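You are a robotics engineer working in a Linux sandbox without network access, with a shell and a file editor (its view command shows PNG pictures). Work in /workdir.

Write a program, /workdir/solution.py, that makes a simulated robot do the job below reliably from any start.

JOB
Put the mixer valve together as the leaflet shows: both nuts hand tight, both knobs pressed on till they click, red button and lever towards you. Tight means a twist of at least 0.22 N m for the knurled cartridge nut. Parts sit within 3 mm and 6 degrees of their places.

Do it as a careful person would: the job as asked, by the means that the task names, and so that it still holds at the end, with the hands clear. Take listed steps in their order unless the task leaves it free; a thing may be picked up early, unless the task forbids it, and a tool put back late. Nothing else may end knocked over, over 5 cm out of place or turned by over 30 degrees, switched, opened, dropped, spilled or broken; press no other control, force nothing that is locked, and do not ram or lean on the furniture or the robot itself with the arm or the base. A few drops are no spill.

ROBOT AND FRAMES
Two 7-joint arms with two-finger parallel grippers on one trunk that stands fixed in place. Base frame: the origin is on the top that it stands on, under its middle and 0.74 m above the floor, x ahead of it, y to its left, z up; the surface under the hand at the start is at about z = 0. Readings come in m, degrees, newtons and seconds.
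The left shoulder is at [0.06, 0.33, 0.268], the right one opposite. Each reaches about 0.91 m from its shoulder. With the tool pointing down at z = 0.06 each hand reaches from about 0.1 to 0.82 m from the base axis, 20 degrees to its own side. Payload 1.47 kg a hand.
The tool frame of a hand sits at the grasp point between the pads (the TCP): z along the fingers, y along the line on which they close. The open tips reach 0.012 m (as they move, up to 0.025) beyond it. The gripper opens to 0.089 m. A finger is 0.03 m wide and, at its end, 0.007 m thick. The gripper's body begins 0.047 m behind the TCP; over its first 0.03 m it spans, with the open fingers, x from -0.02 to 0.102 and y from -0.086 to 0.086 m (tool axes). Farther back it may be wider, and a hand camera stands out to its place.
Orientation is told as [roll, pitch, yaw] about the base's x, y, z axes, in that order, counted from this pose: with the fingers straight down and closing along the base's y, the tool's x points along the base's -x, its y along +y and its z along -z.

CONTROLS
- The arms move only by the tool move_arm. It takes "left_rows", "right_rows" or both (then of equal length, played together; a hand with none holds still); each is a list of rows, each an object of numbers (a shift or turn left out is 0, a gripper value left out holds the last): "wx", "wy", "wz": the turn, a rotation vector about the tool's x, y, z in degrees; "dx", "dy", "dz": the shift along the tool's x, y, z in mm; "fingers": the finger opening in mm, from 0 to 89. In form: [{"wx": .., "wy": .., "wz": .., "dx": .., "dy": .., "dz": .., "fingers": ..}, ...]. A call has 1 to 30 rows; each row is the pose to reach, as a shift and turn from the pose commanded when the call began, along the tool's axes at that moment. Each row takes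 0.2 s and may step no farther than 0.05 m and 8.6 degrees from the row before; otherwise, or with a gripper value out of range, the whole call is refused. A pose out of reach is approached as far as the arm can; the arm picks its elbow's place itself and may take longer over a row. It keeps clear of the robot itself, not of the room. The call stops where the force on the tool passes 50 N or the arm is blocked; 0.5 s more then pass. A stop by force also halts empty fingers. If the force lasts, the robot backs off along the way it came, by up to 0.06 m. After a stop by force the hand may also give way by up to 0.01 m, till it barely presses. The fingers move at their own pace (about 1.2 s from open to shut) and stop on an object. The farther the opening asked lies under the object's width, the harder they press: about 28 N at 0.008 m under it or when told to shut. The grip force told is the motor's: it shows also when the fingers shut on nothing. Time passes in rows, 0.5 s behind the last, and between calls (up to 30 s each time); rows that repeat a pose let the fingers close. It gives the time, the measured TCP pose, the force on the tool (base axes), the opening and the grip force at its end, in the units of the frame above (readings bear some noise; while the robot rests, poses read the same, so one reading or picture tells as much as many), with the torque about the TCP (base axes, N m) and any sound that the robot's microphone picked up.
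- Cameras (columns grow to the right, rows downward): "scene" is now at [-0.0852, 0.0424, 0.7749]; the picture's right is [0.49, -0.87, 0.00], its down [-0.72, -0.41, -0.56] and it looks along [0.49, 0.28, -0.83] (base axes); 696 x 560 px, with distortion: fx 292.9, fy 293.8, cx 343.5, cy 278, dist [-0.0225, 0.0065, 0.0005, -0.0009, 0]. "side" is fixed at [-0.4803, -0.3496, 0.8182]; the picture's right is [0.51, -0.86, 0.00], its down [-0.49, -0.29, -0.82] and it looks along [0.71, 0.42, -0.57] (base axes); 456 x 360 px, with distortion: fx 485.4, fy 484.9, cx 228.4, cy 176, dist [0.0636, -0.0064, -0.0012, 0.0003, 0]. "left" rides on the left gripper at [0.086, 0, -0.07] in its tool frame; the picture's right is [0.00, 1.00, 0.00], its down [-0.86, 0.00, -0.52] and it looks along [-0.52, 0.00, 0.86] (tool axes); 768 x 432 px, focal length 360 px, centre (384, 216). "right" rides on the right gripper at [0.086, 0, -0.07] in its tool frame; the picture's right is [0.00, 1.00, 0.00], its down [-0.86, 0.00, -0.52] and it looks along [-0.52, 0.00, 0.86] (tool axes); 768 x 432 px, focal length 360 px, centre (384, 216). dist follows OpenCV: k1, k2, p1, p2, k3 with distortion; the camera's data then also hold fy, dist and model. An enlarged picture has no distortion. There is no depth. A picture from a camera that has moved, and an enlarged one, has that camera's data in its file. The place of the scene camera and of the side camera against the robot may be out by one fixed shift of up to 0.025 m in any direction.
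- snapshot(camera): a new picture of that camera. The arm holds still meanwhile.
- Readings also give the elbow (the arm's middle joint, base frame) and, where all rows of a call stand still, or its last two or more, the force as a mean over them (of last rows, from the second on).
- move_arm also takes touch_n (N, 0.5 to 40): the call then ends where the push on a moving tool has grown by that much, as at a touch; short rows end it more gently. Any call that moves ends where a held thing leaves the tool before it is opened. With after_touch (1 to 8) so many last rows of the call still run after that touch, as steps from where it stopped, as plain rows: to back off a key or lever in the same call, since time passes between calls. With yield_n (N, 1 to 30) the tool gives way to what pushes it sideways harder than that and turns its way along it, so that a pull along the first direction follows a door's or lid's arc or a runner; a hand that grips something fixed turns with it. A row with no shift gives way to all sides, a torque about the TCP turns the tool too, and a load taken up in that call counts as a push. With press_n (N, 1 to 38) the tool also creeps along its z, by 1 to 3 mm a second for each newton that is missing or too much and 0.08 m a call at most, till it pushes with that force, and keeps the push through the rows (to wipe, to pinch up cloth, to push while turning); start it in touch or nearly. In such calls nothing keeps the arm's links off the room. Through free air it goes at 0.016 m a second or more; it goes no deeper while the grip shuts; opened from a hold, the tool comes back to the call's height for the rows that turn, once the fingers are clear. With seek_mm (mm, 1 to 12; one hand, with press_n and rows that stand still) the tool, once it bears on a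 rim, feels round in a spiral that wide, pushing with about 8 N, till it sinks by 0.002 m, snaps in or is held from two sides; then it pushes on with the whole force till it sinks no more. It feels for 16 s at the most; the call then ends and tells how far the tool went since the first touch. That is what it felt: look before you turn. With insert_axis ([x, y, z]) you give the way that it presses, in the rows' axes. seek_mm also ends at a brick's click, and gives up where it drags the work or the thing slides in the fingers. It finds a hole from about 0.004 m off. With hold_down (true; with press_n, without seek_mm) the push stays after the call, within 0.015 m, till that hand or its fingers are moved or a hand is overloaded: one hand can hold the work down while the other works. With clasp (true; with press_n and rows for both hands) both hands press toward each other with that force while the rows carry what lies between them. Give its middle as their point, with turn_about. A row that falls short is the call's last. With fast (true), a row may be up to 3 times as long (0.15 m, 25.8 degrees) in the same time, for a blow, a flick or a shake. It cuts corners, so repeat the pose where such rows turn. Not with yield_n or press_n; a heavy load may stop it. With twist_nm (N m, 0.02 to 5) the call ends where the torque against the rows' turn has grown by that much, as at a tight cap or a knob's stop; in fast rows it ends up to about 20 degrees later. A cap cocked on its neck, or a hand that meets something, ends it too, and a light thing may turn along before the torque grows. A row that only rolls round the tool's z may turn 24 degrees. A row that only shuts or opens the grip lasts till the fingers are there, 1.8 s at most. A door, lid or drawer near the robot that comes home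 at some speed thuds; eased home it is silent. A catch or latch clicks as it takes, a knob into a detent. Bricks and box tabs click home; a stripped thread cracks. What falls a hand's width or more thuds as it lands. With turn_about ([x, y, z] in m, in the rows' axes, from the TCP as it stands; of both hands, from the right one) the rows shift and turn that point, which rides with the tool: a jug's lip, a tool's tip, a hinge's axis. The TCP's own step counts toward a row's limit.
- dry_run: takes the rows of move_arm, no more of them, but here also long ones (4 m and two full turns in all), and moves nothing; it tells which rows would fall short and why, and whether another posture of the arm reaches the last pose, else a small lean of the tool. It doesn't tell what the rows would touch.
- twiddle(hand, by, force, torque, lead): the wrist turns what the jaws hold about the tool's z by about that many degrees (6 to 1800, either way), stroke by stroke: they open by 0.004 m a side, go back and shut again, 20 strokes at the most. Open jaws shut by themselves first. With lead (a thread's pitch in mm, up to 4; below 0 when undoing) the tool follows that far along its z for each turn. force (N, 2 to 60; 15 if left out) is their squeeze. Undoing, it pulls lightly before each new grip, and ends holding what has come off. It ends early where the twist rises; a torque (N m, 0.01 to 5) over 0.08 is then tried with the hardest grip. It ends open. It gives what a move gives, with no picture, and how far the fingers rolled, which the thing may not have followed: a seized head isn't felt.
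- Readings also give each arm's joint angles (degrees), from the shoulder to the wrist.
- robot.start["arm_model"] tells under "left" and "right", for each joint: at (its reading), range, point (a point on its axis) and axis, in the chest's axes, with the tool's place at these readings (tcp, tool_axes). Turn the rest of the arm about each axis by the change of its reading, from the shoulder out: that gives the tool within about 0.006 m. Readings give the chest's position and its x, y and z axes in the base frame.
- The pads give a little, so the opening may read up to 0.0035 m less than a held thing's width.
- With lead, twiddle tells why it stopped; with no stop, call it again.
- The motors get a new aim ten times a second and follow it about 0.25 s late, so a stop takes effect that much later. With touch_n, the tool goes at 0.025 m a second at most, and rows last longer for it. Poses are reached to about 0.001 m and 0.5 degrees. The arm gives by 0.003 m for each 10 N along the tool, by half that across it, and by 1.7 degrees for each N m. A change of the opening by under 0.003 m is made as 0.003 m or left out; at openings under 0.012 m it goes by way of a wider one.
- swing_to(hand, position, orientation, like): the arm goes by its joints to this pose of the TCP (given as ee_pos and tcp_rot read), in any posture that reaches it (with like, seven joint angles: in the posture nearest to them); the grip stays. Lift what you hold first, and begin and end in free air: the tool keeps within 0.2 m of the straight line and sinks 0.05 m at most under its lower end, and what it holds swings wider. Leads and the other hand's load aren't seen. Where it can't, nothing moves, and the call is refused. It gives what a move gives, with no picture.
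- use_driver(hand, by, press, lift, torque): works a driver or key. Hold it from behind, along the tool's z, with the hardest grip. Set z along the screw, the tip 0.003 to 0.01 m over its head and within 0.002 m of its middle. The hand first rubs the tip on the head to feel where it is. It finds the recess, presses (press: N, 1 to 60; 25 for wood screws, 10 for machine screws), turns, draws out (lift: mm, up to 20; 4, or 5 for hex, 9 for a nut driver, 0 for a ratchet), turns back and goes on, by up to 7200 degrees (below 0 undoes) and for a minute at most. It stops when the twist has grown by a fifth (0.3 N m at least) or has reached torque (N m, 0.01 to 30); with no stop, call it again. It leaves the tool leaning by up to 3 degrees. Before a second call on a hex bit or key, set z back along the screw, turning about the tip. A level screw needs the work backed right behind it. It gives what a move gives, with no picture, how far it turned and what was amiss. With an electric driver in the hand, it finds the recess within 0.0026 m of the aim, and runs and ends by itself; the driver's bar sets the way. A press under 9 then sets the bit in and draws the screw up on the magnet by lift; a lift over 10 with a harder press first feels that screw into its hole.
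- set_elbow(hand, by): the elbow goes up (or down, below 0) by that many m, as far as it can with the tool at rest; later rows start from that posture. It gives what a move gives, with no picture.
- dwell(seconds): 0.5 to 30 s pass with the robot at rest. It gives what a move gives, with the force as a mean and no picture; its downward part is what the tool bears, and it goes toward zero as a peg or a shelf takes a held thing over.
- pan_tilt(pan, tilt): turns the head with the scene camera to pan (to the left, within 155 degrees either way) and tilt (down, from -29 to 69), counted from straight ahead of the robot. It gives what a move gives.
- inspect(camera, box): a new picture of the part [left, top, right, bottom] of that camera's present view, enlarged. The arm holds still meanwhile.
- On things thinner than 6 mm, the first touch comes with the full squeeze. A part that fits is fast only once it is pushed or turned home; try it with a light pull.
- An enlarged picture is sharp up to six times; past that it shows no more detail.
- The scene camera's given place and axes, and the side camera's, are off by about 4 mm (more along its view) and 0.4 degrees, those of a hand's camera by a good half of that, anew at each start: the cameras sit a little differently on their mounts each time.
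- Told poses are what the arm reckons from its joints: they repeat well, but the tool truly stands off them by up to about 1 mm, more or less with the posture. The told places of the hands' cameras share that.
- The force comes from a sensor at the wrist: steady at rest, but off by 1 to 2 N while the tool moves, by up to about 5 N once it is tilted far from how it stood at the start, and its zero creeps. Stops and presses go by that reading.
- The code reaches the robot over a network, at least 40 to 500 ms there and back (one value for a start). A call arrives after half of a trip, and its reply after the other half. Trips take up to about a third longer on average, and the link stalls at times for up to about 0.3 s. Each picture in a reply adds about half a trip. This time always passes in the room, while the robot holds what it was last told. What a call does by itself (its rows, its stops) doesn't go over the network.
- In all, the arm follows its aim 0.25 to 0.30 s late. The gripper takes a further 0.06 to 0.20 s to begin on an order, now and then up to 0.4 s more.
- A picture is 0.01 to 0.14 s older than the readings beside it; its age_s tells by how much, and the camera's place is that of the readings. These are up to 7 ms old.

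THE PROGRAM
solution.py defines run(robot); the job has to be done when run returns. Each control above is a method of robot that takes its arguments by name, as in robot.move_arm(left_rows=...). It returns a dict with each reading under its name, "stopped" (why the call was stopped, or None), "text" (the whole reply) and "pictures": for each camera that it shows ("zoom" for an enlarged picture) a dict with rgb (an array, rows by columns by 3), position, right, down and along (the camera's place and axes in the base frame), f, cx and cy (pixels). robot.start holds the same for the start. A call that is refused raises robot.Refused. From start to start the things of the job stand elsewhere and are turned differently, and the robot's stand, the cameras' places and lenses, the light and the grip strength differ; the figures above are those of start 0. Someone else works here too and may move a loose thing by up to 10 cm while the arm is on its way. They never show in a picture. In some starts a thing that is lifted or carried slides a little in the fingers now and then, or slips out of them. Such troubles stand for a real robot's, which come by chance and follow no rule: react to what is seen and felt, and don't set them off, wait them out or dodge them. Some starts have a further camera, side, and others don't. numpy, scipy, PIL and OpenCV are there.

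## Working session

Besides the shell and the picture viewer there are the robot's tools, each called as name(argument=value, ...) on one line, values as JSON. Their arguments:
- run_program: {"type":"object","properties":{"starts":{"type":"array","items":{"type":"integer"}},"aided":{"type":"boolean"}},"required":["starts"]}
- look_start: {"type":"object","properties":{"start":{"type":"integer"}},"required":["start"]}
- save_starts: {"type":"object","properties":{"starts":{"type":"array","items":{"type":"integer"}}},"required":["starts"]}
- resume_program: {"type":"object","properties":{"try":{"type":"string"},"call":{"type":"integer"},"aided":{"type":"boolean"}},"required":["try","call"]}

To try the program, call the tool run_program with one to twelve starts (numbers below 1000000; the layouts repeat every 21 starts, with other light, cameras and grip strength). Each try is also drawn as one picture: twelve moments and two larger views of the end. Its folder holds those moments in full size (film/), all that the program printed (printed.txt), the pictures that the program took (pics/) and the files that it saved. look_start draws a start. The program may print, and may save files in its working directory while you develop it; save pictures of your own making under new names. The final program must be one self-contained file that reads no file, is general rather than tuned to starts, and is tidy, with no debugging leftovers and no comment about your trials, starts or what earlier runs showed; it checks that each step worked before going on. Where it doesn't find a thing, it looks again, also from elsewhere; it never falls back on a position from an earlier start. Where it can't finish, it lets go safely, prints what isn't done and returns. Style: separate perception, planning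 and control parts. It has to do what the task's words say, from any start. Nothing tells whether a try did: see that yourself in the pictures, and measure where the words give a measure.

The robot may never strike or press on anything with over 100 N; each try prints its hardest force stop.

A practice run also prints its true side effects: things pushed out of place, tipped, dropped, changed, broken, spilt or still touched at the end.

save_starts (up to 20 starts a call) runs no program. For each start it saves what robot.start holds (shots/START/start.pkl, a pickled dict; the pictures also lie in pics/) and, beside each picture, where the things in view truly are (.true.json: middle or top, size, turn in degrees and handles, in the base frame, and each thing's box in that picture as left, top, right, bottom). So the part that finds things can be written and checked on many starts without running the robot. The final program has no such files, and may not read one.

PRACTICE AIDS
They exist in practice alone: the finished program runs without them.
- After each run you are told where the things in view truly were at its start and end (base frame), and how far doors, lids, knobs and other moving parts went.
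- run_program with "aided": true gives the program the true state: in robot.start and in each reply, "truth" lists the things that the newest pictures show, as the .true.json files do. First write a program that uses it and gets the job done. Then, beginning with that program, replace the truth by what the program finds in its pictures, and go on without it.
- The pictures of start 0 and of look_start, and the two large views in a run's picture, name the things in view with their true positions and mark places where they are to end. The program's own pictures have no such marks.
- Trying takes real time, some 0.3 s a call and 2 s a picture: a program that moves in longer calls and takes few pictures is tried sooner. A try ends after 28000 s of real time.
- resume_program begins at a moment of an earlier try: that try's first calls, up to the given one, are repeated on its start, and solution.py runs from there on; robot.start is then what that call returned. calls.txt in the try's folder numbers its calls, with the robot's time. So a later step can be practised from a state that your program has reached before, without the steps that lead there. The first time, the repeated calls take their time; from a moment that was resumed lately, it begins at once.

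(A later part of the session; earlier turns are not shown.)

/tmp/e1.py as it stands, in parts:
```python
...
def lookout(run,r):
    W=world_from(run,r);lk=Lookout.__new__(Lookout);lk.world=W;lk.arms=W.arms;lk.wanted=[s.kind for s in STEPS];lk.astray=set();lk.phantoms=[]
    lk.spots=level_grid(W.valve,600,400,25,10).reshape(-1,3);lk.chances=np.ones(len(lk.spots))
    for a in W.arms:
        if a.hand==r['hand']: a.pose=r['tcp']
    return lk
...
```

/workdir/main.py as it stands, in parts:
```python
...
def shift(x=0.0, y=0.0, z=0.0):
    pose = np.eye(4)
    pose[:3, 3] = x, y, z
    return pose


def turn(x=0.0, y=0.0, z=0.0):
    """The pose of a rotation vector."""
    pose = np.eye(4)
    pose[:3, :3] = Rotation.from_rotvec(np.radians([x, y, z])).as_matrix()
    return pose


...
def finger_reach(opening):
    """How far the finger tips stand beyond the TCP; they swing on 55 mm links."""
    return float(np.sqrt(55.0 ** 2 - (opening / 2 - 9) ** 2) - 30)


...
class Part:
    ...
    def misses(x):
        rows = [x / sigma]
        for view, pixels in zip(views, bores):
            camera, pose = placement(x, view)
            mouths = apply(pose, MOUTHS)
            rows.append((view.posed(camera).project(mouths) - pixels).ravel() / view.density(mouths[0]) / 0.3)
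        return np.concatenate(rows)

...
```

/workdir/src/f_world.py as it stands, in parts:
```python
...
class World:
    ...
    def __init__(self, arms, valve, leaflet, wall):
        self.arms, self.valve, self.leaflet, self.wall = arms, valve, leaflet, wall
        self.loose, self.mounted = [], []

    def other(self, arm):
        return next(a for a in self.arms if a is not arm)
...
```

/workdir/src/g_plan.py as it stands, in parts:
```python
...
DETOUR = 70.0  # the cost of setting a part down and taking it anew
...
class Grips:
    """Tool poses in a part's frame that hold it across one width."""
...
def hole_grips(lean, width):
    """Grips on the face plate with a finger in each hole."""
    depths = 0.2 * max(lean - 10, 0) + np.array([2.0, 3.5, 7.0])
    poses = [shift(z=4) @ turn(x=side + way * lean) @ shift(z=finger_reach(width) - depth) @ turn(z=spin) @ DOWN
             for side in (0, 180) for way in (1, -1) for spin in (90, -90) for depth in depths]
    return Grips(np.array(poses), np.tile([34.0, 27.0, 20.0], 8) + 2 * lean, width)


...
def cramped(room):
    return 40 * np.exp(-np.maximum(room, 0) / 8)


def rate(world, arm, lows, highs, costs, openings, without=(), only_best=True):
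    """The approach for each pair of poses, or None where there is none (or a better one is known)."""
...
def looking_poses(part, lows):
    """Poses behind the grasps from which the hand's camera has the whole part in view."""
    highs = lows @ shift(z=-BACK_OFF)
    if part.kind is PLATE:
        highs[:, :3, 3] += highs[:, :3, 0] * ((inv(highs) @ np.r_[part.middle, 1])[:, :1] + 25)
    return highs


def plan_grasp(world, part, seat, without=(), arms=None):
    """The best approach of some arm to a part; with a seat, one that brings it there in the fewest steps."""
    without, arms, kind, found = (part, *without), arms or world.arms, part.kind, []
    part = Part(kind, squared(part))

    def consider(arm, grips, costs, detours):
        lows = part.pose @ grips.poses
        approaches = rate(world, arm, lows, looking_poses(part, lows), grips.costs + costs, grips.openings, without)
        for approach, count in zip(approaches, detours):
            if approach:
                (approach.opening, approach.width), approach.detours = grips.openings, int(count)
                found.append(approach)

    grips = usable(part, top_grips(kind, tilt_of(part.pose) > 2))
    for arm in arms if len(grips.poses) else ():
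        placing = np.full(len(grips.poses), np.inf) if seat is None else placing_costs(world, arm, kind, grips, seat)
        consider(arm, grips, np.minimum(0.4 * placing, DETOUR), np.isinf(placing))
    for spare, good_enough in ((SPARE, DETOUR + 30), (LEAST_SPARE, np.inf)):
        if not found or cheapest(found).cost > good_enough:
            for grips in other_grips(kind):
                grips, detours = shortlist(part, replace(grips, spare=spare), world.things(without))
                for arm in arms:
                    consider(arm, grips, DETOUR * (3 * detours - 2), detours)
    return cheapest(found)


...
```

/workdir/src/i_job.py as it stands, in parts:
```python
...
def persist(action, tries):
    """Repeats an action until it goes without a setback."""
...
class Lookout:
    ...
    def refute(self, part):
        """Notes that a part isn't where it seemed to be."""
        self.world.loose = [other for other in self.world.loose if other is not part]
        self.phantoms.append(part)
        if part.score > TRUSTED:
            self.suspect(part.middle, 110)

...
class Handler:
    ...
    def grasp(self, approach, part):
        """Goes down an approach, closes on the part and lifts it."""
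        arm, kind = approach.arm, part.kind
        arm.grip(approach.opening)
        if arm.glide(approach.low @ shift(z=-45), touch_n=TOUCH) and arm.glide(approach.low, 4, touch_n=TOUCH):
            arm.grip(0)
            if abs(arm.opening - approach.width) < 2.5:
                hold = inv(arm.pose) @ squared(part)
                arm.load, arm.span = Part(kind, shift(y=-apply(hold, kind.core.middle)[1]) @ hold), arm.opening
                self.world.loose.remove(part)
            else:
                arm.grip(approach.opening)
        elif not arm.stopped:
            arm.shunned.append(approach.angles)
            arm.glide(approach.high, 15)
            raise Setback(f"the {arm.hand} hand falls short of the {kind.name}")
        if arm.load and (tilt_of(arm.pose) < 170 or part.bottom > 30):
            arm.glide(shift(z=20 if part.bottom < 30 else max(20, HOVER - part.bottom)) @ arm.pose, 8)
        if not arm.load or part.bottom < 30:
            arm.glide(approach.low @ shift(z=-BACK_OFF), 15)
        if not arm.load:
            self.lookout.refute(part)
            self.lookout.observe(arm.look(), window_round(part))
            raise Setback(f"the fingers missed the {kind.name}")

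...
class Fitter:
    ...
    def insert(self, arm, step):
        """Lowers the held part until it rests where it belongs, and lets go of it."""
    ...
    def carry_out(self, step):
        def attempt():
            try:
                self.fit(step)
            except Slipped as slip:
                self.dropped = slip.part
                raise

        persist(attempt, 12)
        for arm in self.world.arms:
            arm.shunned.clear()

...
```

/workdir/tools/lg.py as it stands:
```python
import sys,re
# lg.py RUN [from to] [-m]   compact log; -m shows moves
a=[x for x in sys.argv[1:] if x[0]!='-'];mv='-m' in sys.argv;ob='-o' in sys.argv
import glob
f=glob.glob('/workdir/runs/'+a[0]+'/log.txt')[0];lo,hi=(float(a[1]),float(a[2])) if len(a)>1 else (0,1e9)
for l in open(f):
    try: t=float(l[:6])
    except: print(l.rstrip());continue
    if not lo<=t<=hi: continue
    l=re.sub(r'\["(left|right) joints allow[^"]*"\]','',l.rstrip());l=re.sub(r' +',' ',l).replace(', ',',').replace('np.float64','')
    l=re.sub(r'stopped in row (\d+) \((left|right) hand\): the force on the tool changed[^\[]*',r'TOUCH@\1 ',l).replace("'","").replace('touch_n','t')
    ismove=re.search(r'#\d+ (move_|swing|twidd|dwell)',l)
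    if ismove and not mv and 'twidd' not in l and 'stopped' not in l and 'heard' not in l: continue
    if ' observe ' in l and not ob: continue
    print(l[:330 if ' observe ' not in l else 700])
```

```bash
cd /workdir; cat > /tmp/e.py <<'EOF'
import sys;sys.path.insert(0,'/tmp');from ed import sub
sub('g_plan.py','''    poses = [shift(z=4) @ turn(x=side + way * lean) @ shift(z=finger_reach(width) - depth) @ turn(z=spin) @ DOWN
             for side in (0, 180) for way in (1, -1) for spin in (90, -90) for depth in depths]
    return Grips(np.array(poses), np.tile([34.0, 27.0, 20.0], 8) + 2 * lean, width)
''','''    choices = np.array(list(itertools.product((-2.5, 0, 2.5), (lean, -lean, 180 + lean, 180 - lean), depths)))
    poses = [shift(0, aside, 4) @ turn(x=slant) @ shift(z=finger_reach(width) - depth) @ turn(z=spin) @ DOWN
             for aside, slant, depth in choices for spin in (90, -90)]
    return Grips(np.array(poses), np.repeat(40 + 3 * lean + 4 * abs(choices[:, 0]) - 3 * choices[:, 2], 2), width)
''')
sub('g_plan.py','''    return 40 * np.exp(-np.maximum(room, 0) / 8)
''','''    return 40 * np.exp(-np.maximum(room, 0) / 8) + 70 * np.exp(-np.maximum(room, 0) / 1.5)
''')
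sub('g_plan.py','''def plan_grasp(world''','''def likeness(poses, other):
    """How much each of some grasps resembles another, from 0 to 1."""
    off = inv(other) @ poses
    return np.exp(-norm(off[:, :3, 3], axis=1) / 25 - 3 * (1 - abs(off[:, 1, 1])) - 15 * (1 - off[:, 2, 2]))


def plan_grasp(world''')
sub('g_plan.py','''        approaches = rate(world, arm, lows, looking_poses(part, lows), grips.costs + costs, grips.openings, without)
''','''        costs = grips.costs + costs + sum(2 * DETOUR * likeness(lows, miss) for miss in world.misses)
        approaches = rate(world, arm, lows, looking_poses(part, lows), costs, grips.openings, without)
''')
sub('f_world.py','''        self.loose, self.mounted = [], []
''','''        self.loose, self.mounted = [], []
        self.misses = []  # tool poses at which the fingers got no hold
''')
sub('i_job.py','''        if not arm.load:
            self.lookout.refute(part)
''','''        if not arm.load:
            self.world.misses.append(approach.low)
            self.lookout.refute(part)
''')
sub('i_job.py','''        persist(attempt, 12)
''','''        persist(attempt, 15)
        self.world.misses.clear()
''')
EOF
python3 /tmp/e.py; python3 -c "import sys;sys.path.insert(0,'tools');import dev"; cat /tmp/s1.txt /tmp/s2.txt | cut -d'[' -f1 > /tmp/s_old.txt
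(timeout 500 python3 tools/sim.py 0 1 2 3 4 5 6 7 8 9 > /tmp/s1.txt & timeout 500 python3 tools/sim.py 10 11 12 13 14 15 16 17 18 19 > /tmp/s2.txt; wait); cat /tmp/s1.txt /tmp/s2.txt | cut -d'[' -f1 | diff /tmp/s_old.txt - ; grep -c NO /tmp/s1.txt /tmp/s2.txt
for r in 029_start17 028_start204 028_start210 028_start203; do python3 tools/lg.py $r -m | grep -v " fallen\|refind\|leaflet\|scene" | grep -B3 "plan_travel.*None" | cut -c1-150; done
```

```text
0a1
> 1 blue cartridge  
1a3
> 2 lever knob  
/tmp/s1.txt:0
/tmp/s2.txt:0
 433.8 #186 plan_search 0.1s (right,-0.51,detours 0,[-303.7,-119.8,260.0],lean 0,[150,-11,0,123,0,68,-45])
 449.3 #187 swing r -> [-303.6,-119.0,259.6] [-0.4,-0.1,15.2] q [146,-10,3,123,1,68,-46] dq 4 F [-0.2,0.5,0.0] Mz 0.0 w 66.5
 449.3 #188 plan_part_view 0.4s (right,24.15,detours 0,[189.8,147.2,129.0],lean 0,[75,12,0,120,0,49,-105])
 449.3 #188 plan_travel 16.7s None
--
 499.1 #195 TRUE [([0.206,0.146,0.011],14,-136.0)]
 499.1 #195 plan_grasp 0.9s (right,204.57,detours 1,[205.8,146.4,24.6],lean 2,[108,30,-35,121,24,37,-76])
 505.3 #196 move_ r (1,{fingers: 66.0}) -> [-303.3,-119.4,260.0] [-0.2,0.0,15.3] q [146,-11,3,123,1,68,-46] F [-0.3,0.3,0.0] Mz 0.01 w 66.5
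 505.3 #196 plan_travel 12.4s None
 425.9 #169 swing l -> [293.3,392.7,499.7] [0.1,0.1,-120.0] q [-16,-34,1,101,0,113,44] dq 0 F [-0.3,-0.1,-0.1] Mz 0.0 w 47.5
 427.8 #170 swing l -> [119.3,551.5,299.4] [0.1,0.1,-60.1] q [-74,-51,-1,145,-1,86,46] dq 1 F [-0.1,-0.3,-0.3] Mz 0.0 w 47.5
 427.8 #171 plan_part_view 0.2s (right,38.92,detours 0,[226.1,298.4,145.5],lean 0,[75,40,0,73,0,66,135])
 427.8 #171 plan_travel 17.1s None
 654.5 #269 === STEP lever knob
 654.5 #269 plan_grasp 0.1s (right,36.87,detours 0,[240.1,340.9,34.7],lean 0,[75,59,0,58,0,62,-26])
 656.8 #270 move_ r (1,{fingers: 54.4}) -> [-303.3,-120.0,260.3] [0.0,0.1,105.1] q [145,-11,4,123,1,68,-136] F [-0.4,-0.3,0.0] Mz 0.01 w 54.4
 656.8 #270 plan_travel 13.6s None
 656.8 #270 EXC in travel Setback(there is no free way)
 656.8 #270 plan_grasp 0.1s (right,70.74,detours 0,[240.1,340.9,34.7],lean 0,[75,60,0,58,0,62,154])
 671.5 #271 move_ r (1,{fingers: 54.4}) -> [-303.3,-120.0,260.3] [0.0,0.1,105.1] q [145,-11,4,123,1,68,-136] F [-0.5,-0.4,0.1] Mz 0.02 w 54.4
 671.5 #271 plan_travel 17.4s None
 665.9 #264 swing r -> [-303.4,-119.9,258.9] [-0.1,-0.3,15.0] q [143,-10,6,123,1,68,-46] dq 7 F [0.2,0.1,0.0] Mz 0.02 w 69.2
 673.5 #266 swing l -> [285.0,460.0,400.0] [-0.1,0.4,165.1] q [-31,-40,0,123,0,97,-46] dq 1 F [-0.7,0.8,0.0] Mz 0.0 w 70.0
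 673.5 #275 plan_part_view 0.3s (right,24.58,detours 0,[291.6,188.3,137.9],lean 0,[66,24,0,101,0,55,-84])
 673.5 #275 plan_travel 14.1s None
```

```bash
cd /workdir; ls; wc -l src/*.py; cat /tmp/s1.txt | head -80
```

```text
__pycache__
explib.py
main.py
pics
runs
shots
solution.py
src
start0
tools
valves.pkl
   110 src/a_geometry.py
   267 src/b_shapes.py
   233 src/c_vision.py
   457 src/d_find.py
   126 src/e_kin.py
   223 src/f_world.py
   381 src/g_plan.py
   150 src/h_arm.py
   589 src/i_job.py
  2536 total
1 blue cartridge  [t0 l r410 c111 w24 lean20 q3 0 q5 12 q6 53 7.5s] ->lean20 [t0 l r364 c39 w18 lean0 q3 0 q5 -0 q6 29 0.3s]
1 cartridge nut  [t0 l r745 c124 w35 lean20 q3 0 q5 -13 q6 35 1.4s] ->lean20 [t0 l r364 c38 w35 lean0 q3 0 q5 -0 q6 25 0.2s]
2 lever knob  [t0 r r486 c105 w41 lean0 q3 0 q5 -0 q6 33 4.5s] ->lean0 [t0 r r340 c22 w41 lean0 q3 0 q5 -0 q6 24 0.1s]
3 lever knob  [t0 r r408 c101 w41 lean20 q3 0 q5 10 q6 54 2.7s] ->lean20 [t0 r r356 c32 w41 lean0 q3 0 q5 0 q6 25 0.1s]
5 cartridge nut  [t0 r r409 c151 w35 lean10 q3 0 q5 -16 q6 35 1.5s] ->lean10 [t0 r r712 c47 w35 lean0 q3 0 q5 -0 q6 68 0.2s]
5 sleeve  [t0 r r123 c121 w42 lean40 q3 0 q5 1 q6 64 6.8s] ->lean40 [t0 l r399 c47 w42 lean0 q3 0 q5 0 q6 30 0.2s]
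6 sleeve  [t0 l r358 c100 w42 lean20 q3 0 q5 19 q6 48 8.8s] ->lean20 [t0 l r463 c33 w42 lean0 q3 0 q5 0 q6 34 0.2s]
8 white cartridge  [t0 r r591 c113 w24 lean30 q3 0 q5 46 q6 43 6.8s] ->lean30 [t0 r r367 c39 w18 lean0 q3 0 q5 -0 q6 30 0.2s]
8 cartridge nut  [t0 l r395 c117 w35 lean30 q3 0 q5 41 q6 46 0.9s] ->lean30 [t0 l r408 c38 w35 lean0 q3 0 q5 0 q6 27 0.2s]
```

```bash
cd /workdir; cat src/g_plan.py
```

```text
# =============================================================================
# Planning: ways to hold a part
# =============================================================================

DETOUR = 70.0  # the cost of setting a part down and taking it anew
MOST_LEAN = 53.0  # of the tool from the vertical
PLATE_WEBS = ((0, 51.5), (12, 53.0), (24, 56.5))  # lean and opening of fingers that bear on the rims of its holes


@dataclass
class Grips:
    """Tool poses in a part's frame that hold it across one width."""
    poses: np.ndarray
    costs: np.ndarray
    width: float
    spare: float = SPARE

    def only(self, rows):
        return Grips(self.poses[rows], self.costs[rows], self.width, self.spare)

    def spun(self, turns):
        return Grips(np.vstack([pose @ self.poses for pose in turns]), np.tile(self.costs, len(turns)), self.width)

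    @property
    def openings(self):
        return self.width + self.spare, self.width

    def balls(self, pose):
        """The hand's balls, open and shut, with the part at a pose."""
        return carried(pose @ self.poses, np.vstack([hand_balls(opening) for opening in self.openings]))


def top_grip(kind, spin, along=0.0, rise=0.0, roll=0.0):
    """The tool pose that holds a part from above, in the part's frame."""
    return shift(along, 0, kind.tips + rise) @ turn(x=roll) @ shift(z=finger_reach(kind.width)) @ turn(z=spin) @ DOWN


def top_grips(kind, leaning):
    """The grips in which a part can go onto the valve; there are more for one that leans."""
    rises, rolls = (0, 2, 4) if leaning else (0,), (0, -6, 6) if leaning and kind is PLATE else (0,)
    choices = np.array(list(itertools.product(kind.spins, kind.alongs, rises, rolls)))
    spin, along, rise, roll = choices.T
    costs = 0.3 * abs(along) + 3 * rise + 3 * abs(roll) + 0.1 * abs(wrap(2 * (spin - kind.spins[0]))) * (kind.turns > 1)
    return Grips(np.array([top_grip(kind, *choice) for choice in choices]), costs, kind.width)


def side_grips(kind, width, bottom, top):
    """Grips across a stretch of a part, from all directions; best where it is thick and the pads touch much of it."""
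    tip = finger_reach(width)
    heights = np.arange(bottom - 15.5, top + 16, 1 if kind is PLATE else 2)
    spots = np.array([shift(x, 0, z) for x in range(-20, 21, 4) for z in heights])
    poses = np.vstack([spots @ DOWN @ turn(y=lean) @ shift(z=-tip) for lean in range(-170, 181, 10)])
    line = carried(inv(poses), np.outer(np.arange(bottom + 0.5, top), [0, 0, 1, 0]))
    aside, depth = abs(line[..., 0]), tip - line[..., 2]
    margins = np.clip(np.minimum(14.5 - aside, depth) / 5, 0, 1) * (depth < 30)
    touch = margins.sum(1)
    sound = (touch > 3) & ~((aside < 20) & (depth > 34)).any(1)
    grips = Grips(poses, 3 * np.maximum(14 - touch, 0) + 25 * max(18 - width, 0), width).only(sound)
    spins = kind.spins if kind is PLATE else range(0, 360, 15)
    return grips.spun([shift(along) @ turn(z=spin) for along in kind.alongs for spin in spins])


def end_grips(kind):
    """Grips between a round part's foot and its top."""
    length = kind.core.high[2]
    poses = [shift(z=length / 2) @ turn(x=side) @ shift(x, 0, depth - finger_reach(length))
             for side in (90, -90) for x in (-9, 0, 9) for depth in (5, 9)]
    return Grips(np.array(poses), np.full(len(poses), 20.0), length).spun([turn(z=s) for s in range(0, 360, 15)])


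def hole_grips(lean, width):
    """Grips on the face plate with a finger in each hole."""
    depths = 0.2 * max(lean - 10, 0) + np.array([2.0, 3.5, 7.0])
    choices = np.array(list(itertools.product((-2.5, 0, 2.5), (lean, -lean, 180 + lean, 180 - lean), depths)))
    poses = [shift(0, aside, 4) @ turn(x=slant) @ shift(z=finger_reach(width) - depth) @ turn(z=spin) @ DOWN
             for aside, slant, depth in choices for spin in (90, -90)]
    return Grips(np.array(poses), np.repeat(40 + 3 * lean + 4 * abs(choices[:, 0]) - 3 * choices[:, 2], 2), width)


@lru_cache(maxsize=None)
def other_grips(kind):
    """The grips in which a part can only be turned over or moved."""
    special = [hole_grips(*web) for web in PLATE_WEBS] if kind is PLATE else [end_grips(kind)]
    return [side_grips(kind, *band) for band in kind.bands] + special


def best_stances(kind, grips, most_lean, margin):
    """For each grip: the direction in the part that points up when it is set down as near upright as may be,
    and how often it then has to be taken again. It may be let go at half the slant at which it would tip over."""
    backs = -grips.poses[:, :3, 2]
    balls = swollen(grips.balls(shift()), 8)
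    ups, takes = np.tile(UP, (len(backs), 1)), np.full(len(backs), np.inf)
    tipping = np.degrees(np.arctan2(kind.core.high[1], kind.core.middle[2]))
    sideways = unit(backs * [1, 1, 0] + [1e-6, 0, 0])
    flat_top = kind.reversible or kind is PLATE
    choices = [(UP, tipping, most_lean, 1), (-UP, tipping * flat_top, most_lean, 1 if kind.reversible else 3)]
    if kind is PLATE:  # it is turned over by leaning it on its end, from where it tips onto its back
        choices.append((unit(sideways + UP), 50, most_lean + 30, 1))
    else:
        choices.append((sideways, 90 - tipping, most_lean, 2))
    for rest, limit, lean, count in choices:
        rest = np.broadcast_to(rest, backs.shape)
        toward_hand = unit(backs - (backs * rest).sum(1)[:, None] * rest)
        for slant in np.radians(np.arange(0, min(limit / 2, 25) + 0.1, 2.5)):
            up = unit(np.cos(slant) * rest + np.sin(slant) * toward_hand)
            floor, core_floor = ((up @ body.corners.T).min(1) for body in (kind.body, kind.core))
            hand_floor = ((balls[..., :3] * up[:, None]).sum(-1) - balls[..., 3]).min(1)
            fits = ((backs * up).sum(1) > np.cos(np.radians(lean))) & (hand_floor > floor + margin)
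            fits &= (floor > core_floor - 2.5) & (count < takes)
            ups[fits], takes[fits] = up[fits], count
    return ups, takes


def squared(part):
    """The part's pose; a round one is turned about its axis so that grips line up with the level."""
    axis, body = part.pose[:3, 2], part.kind.body
    if part.kind.turns > 1:
        return part.pose
    axis = -axis if part.kind.reversible and axis[2] < 0 else axis
    tilt = np.degrees(np.arccos(np.clip(axis[2], -1, 1)))
    stance = turn(z=heading(axis)) @ turn(y=tilt) @ turn(z=-15 * round(heading(axis) / 15))
    return shift(*part.middle) @ stance @ shift(*-body.middle)


def usable(part, grips):
    """The grips that come from above, keep off the bench and meet nothing that sticks out of the part."""
    grips = grips.only((part.pose @ grips.poses)[:, 2, 2] < -np.cos(np.radians(MOST_LEAN)))
    grips = grips.only(lowest(swollen(grips.balls(part.pose), 6)) > 1)
    corners = part.kind.body.corners
    x, y, z, _ = np.moveaxis(carried(inv(grips.poses), np.c_[corners, np.zeros(len(corners))]), -1, 0)
    in_the_way = (abs(y) > grips.width / 2 + 0.8) & (abs(x) < 17) & (z < finger_reach(grips.width) + 1.5)
    return grips if part.kind is PLATE else grips.only(~in_the_way.any(1))


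def shortlist(part, grips, things):
    """For each direction of the hand the best grip that keeps clear of things, and the detours that follow it."""
    grips = usable(part, grips)
    grips.costs = grips.costs + 0.4 * np.degrees(np.arccos(np.clip(-(part.pose @ grips.poses)[:, 2, 2], -1, 1)))
    detours = best_stances(part.kind, grips, MOST_LEAN, 1)[1]
    balls = grips.balls(part.pose)
    room = room_round(balls.reshape(-1, 4), things).reshape(balls.shape[:2]).min(1, initial=AMPLE)
    order = np.argsort(grips.costs + 3 * DETOUR * detours + cramped(room))
    order = order[(room[order] > 0.5) & np.isfinite(detours[order])]
    order = order[np.unique(grips.poses[order, :3, :3].round(2) + 0.0, axis=0, return_index=True)[1]]
    return grips.only(order), detours[order]


# =============================================================================
# Planning: grasps, placings and views
# =============================================================================

TWISTS = ((0, 0), (35, 14), (-35, 14), (70, 40), (-70, 40))  # of the upper arm, with their costs
BACK_OFF = 90.0  # from a grasp up to the pose that looks at it
HOVER = 135.0  # height of a part's foot while it is carried over the valve
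AT_HAND = 20.0  # a posture with no joint farther off than this needs no route


@dataclass
class Approach:
    """A straight way for one arm from a pose in free air down to a working pose."""
    arm: object
    high: np.ndarray
    low: np.ndarray
    angles: np.ndarray  # at the high pose
    low_angles: np.ndarray
    cost: float
    width: float = 0.0  # of the part between the pads
    opening: float = 0.0  # of the fingers on the way to it
    detours: int = 0  # how often the part has to be set down before it can go to its place

    @property
    def at_hand(self):
        return abs(self.angles - self.arm.angles).max() < AT_HAND


def cramped(room):
    return 40 * np.exp(-np.maximum(room, 0) / 8) + 70 * np.exp(-np.maximum(room, 0) / 1.5)


def rate(world, arm, lows, highs, costs, openings, without=(), only_best=True):
    """The approach for each pair of poses, or None where there is none (or a better one is known)."""
    kin, gaps = arm.kin, world.clearance(arm, without, column(world.other(arm)))
    tool = np.vstack([hand_balls(opening) for opening in openings])
    found, best, costs = [None] * len(lows), np.full(len(lows), np.inf), costs + 20 * arm.failures
    for twist, penalty in TWISTS:
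        rows = np.flatnonzero(costs + penalty < (best.min(initial=np.inf) if only_best else best))
        if not len(rows):
            break
        low = kin.solve(lows[rows], kin.seeds(lows[rows], np.add(PLAIN, [0, 0, twist, 0, 0, 0, 0])))
        rows, low = rows[kin.slack(low) > 5], low[kin.slack(low) > 5]
        high = kin.solve(highs[rows], low)
        sound = (kin.slack(high) > 5) & (abs(high - low).max(1) < 45) & (abs(low[:, 4]) < 100) & ~arm.shuns(high)
        rows, low, high = rows[sound], low[sound], high[sound]
        if not len(rows):
            continue
        far = abs(high - arm.angles).max(1) >= AT_HAND  # from afar the part is less well known: keep a reserve
        slack, room = np.minimum(kin.slack(low), kin.slack(high)), np.full(len(rows), AMPLE)
        for share in (0, 0.15, 0.5, 1):
            balls = swollen(kin.balls(low + share * (high - low), tool), 1 + 2 * far[:, None, None])
            room = np.minimum(room, np.minimum(gaps(balls), lowest(balls[:, balls[0, :, 3] > BULKY])))
        total = (costs[rows] + penalty + cramped(room) + 25 * np.exp((7 - slack) / 8)
                 + 0.06 * norm((high - arm.angles) * JOINT_COSTS, axis=1) + 15 * far + 90 * arm.misgivings(high).sum(1))
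        for k in np.flatnonzero((room > 0.5 * far) & (slack > 5 + 2 * far) & (total < best[rows])):
            row = rows[k]
            best[row], found[row] = total[k], Approach(arm, highs[row], lows[row], high[k], low[k], total[k])
    return found


def cheapest(approaches):
    return min((a for a in approaches if a), key=lambda a: a.cost, default=None)


def rate_on_valve(world, arm, lows, foot, opening, **options):
    """Approaches from above to tool poses at a part whose foot is at a height on the valve."""
    return rate(world, arm, lows, shift(z=HOVER - foot) @ lows, np.zeros(len(lows)), [opening], **options)


def plan_placing(world, arm, kind, hold, seat):
    """The best way to bring a held part, at `hold` in the tool frame, to its seat."""
    spins = range(0, 360, 15) if kind.turns == 1 else [0]
    lows = np.array([seat @ turn(z=spin) @ inv(hold) for spin in spins])
    return cheapest(rate_on_valve(world, arm, lows, seat[2, 3], kind.width + 6))


def plan_fastening(world, part, tool, opening):
    """The best way for either hand to a tool pose on a part, in the valve's frame, turned in any way."""
    turns = np.array([tool @ turn(z=spin) for spin in range(0, 360, 15)])
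    return cheapest(approach for arm in world.arms for approach in rate_on_valve(
        world, arm, arm.valve @ turns, part.pose[2, 3], opening, without=[part]))


def placing_costs(world, arm, kind, grips, seat):
    """What it takes to seat a part in each grip; infinite where it can't be done."""
    if kind.turns == 1:
        placings = [plan_placing(world, arm, kind, inv(top_grip(kind, 0)), seat)] * len(grips.poses)
    else:
        placings = rate_on_valve(world, arm, seat @ grips.poses, seat[2, 3], kind.width + 6, only_best=False)
    return np.array([placing.cost if placing else np.inf for placing in placings])


def looking_poses(part, lows):
    """Poses behind the grasps from which the hand's camera has the whole part in view."""
    highs = lows @ shift(z=-BACK_OFF)
    if part.kind is PLATE:
        highs[:, :3, 3] += highs[:, :3, 0] * ((inv(highs) @ np.r_[part.middle, 1])[:, :1] + 25)
    return highs


def likeness(poses, other):
    """How much each of some grasps resembles another, from 0 to 1."""
    off = inv(other) @ poses
    return np.exp(-norm(off[:, :3, 3], axis=1) / 25 - 3 * (1 - abs(off[:, 1, 1])) - 15 * (1 - off[:, 2, 2]))


def plan_grasp(world, part, seat, without=(), arms=None):
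    """The best approach of some arm to a part; with a seat, one that brings it there in the fewest steps."""
    without, arms, kind, found = (part, *without), arms or world.arms, part.kind, []
    part = Part(kind, squared(part))

    def consider(arm, grips, costs, detours):
        lows = part.pose @ grips.poses
        costs = grips.costs + costs + sum(2 * DETOUR * likeness(lows, miss) for miss in world.misses)
        approaches = rate(world, arm, lows, looking_poses(part, lows), costs, grips.openings, without)
        for approach, count in zip(approaches, detours):
            if approach:
                (approach.opening, approach.width), approach.detours = grips.openings, int(count)
                found.append(approach)

    grips = usable(part, top_grips(kind, tilt_of(part.pose) > 2))
    for arm in arms if len(grips.poses) else ():
        placing = np.full(len(grips.poses), np.inf) if seat is None else placing_costs(world, arm, kind, grips, seat)
        consider(arm, grips, np.minimum(0.4 * placing, DETOUR), np.isinf(placing))
    for spare, good_enough in ((SPARE, DETOUR + 30), (LEAST_SPARE, np.inf)):
        if not found or cheapest(found).cost > good_enough:
            for grips in other_grips(kind):
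                grips, detours = shortlist(part, replace(grips, spare=spare), world.things(without))
                for arm in arms:
                    consider(arm, grips, DETOUR * (3 * detours - 2), detours)
    return cheapest(found)


def settled(part):
    """A part that was let go on the bench, once it has tipped onto its foot, its side or its top."""
    steady = 180 if part.kind is PLATE else 90
    excess = tilt_of(part.pose) - steady * round(tilt_of(part.pose) / steady)
    pivot = min(apply(part.pose, part.kind.body.corners), key=lambda corner: corner[2])
    pose = shift(*pivot) @ turn(*excess * unit(np.cross(part.pose[:3, 2], UP))) @ shift(*-pivot) @ part.pose
    return Part(part.kind, shift(z=-Part(part.kind, pose).bottom) @ pose, 1.0)


def room_for(world, part, moves):
    """The room round a part after each of some moves."""
    balls = carried(moves, part_balls(part))
    return room_round(balls.reshape(-1, 4), world.things(), 90).reshape(balls.shape[:2]).min(1)


def free_spots(world, part, shunned):
    """Spots on the bench with room for a part, best first and well apart, each as a pose along the valve."""
    spots = level_grid(world.valve @ shift(y=-110), 330, 210, 20).reshape(-1, 3)
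    poses = np.array([shift(*spot) @ turn(z=yaw_of(world.valve)) for spot in spots])
    room = room_for(world, part, poses)
    reach = cdist(spots, [arm.kin.base for arm in world.arms]).min(1)
    costs = -0.6 * room + 0.03 * norm(spots - place(world.valve), axis=1) + 0.3 * np.maximum(360 - reach, 0)
    costs += 0.4 * np.maximum(200 - spots[:, 0], 0)  # beside the trunk the arms are hemmed in
    costs[room < 12] = np.inf
    for point in shunned:
        costs[norm(spots - point * [1, 1, 0], axis=1) < 40 + part.kind.body.size] = np.inf
    while np.isfinite(costs).any():
        best = costs.argmin()
        costs[norm(spots - spots[best], axis=1) < 55] = np.inf
        yield poses[best]


def plan_set_down(world, arm, shunned):
    """A way to set the held part on a free spot, away from the shunned points, so that it can well be taken again."""
    kind, hold = arm.load.kind, arm.load.pose
    grip = Grips(inv(hold)[None], np.zeros(1), arm.span)
    (up,), (takes,) = best_stances(kind, grip, MOST_LEAN + 5, -1)
    stance = turn(y=-np.degrees(np.arccos(up[2]))) @ turn(z=-heading(up))
    middle = apply(settled(Part(kind, stance)).pose, kind.core.middle)
    stance = shift(*-middle[:2], -Part(kind, stance).bottom) @ stance
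    lying, found = settled(Part(kind, stance)), []
    for spot in free_spots(world, lying, shunned):
        turns = np.array(turned(spot, range(0, 360, 30)))
        poses = turns[room_for(world, lying, turns) > 8] @ stance
        facing = 25 * poses[:, :3, 2] @ unit(place(spot) - arm.kin.base)  # the top of a lying part should face the arm
        lows = poses @ inv(hold)
        highs = lows @ shift(z=-BACK_OFF)
        highs[:, 2, 3] = np.maximum(highs[:, 2, 3], lows[:, 2, 3] + 50)
        approach = cheapest(rate(world, arm, lows, highs, facing, grip.openings))
        if approach:
            again = plan_grasp(world, settled(Part(kind, approach.low @ hold)), None)
            approach.cost = 0.5 * approach.cost + 6 * len(found) + (again.cost if again else 1000)
            found.append(approach)
            if len(found) > 11 or len(found) > 2 and again and again.detours <= max(takes - 1, 1):
                break
    return cheapest(found)


def plan_valve_view(world, arm, wrist):
    """A pose that looks down on the valve, with the wrist near an angle."""
    point = apply(world.valve, [0, 0, 155])
    turns = np.arange(-45, 46, 15)
    facing = heading(point - arm.kin.base) - 180 - arm.kin.side * wrist
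    poses = np.array([upright_tool(point, facing + angle) @ shift(15) for angle in turns])
    return cheapest(rate(world, arm, poses, poses, 0.5 * abs(turns), [arm.opening]))


def plan_part_view(world, part, earlier=()):
    """A pose of either hand that looks down on a part, from another side than the earlier eyes."""
    height, aside, yaw = np.array(list(itertools.product((125, 180), (20, 75, 130), range(0, 360, 30)))).T
    poses = np.array([upright_tool(part.middle + h * UP, y) @ shift(x) for h, x, y in zip(height, aside, yaw)])
    points = apply(part.pose, part.kind.body.corners[::8])
    found = []
    for arm in world.arms:
        eyes, fixed = (poses @ arm.mount)[:, :3, 3], column(world.other(arm))
        hidden = np.array([1 - world.visible(eye, points, fixed).mean() for eye in eyes])
        costs = 0.2 * (height - 125) + 0.2 * aside + 120 * hidden
        for eye in earlier:
            costs += 0.6 * np.maximum(120 - norm(eyes - eye, axis=1), 0)
        found += rate(world, arm, poses, poses, costs, [arm.opening])
    return cheapest(found)


def plan_search_view(world, spots, chances):
    """The pose of either hand from which its camera sees the likeliest spots."""
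    likeliest = np.argsort(-chances)[:400]
    spots, chances = spots[likeliest], chances[likeliest] / chances[likeliest].sum()
    best = None
    for arm in world.arms:
        angles = stations(arm.kin, ((230, 300), (420, 260), (600, 240)), (-135, -45, 45, 135))
        balls, fixed = arm.kin.balls(angles, arm.tool_balls()), column(world.other(arm))
        clear = (world.clearance(arm, other_balls=fixed)(balls) > 30) & ~arm.shuns(angles)
        for posture, pose, own in zip(angles[clear], arm.kin.poses(angles[clear]), balls[clear]):
            camera = pose @ arm.mount
            seen = arm.frames(camera, spots) & (norm(spots - place(camera), axis=1) < 500)
            way = 0.0004 * norm((posture - arm.angles) * JOINT_COSTS)
            if best is None or way - chances[seen].sum() < best.cost:
                seen[seen] = world.visible(place(camera), spots[seen], np.vstack([own, fixed]))
                best = cheapest([best, Approach(arm, pose, pose, posture, posture, way - chances[seen].sum())])
    return best
```

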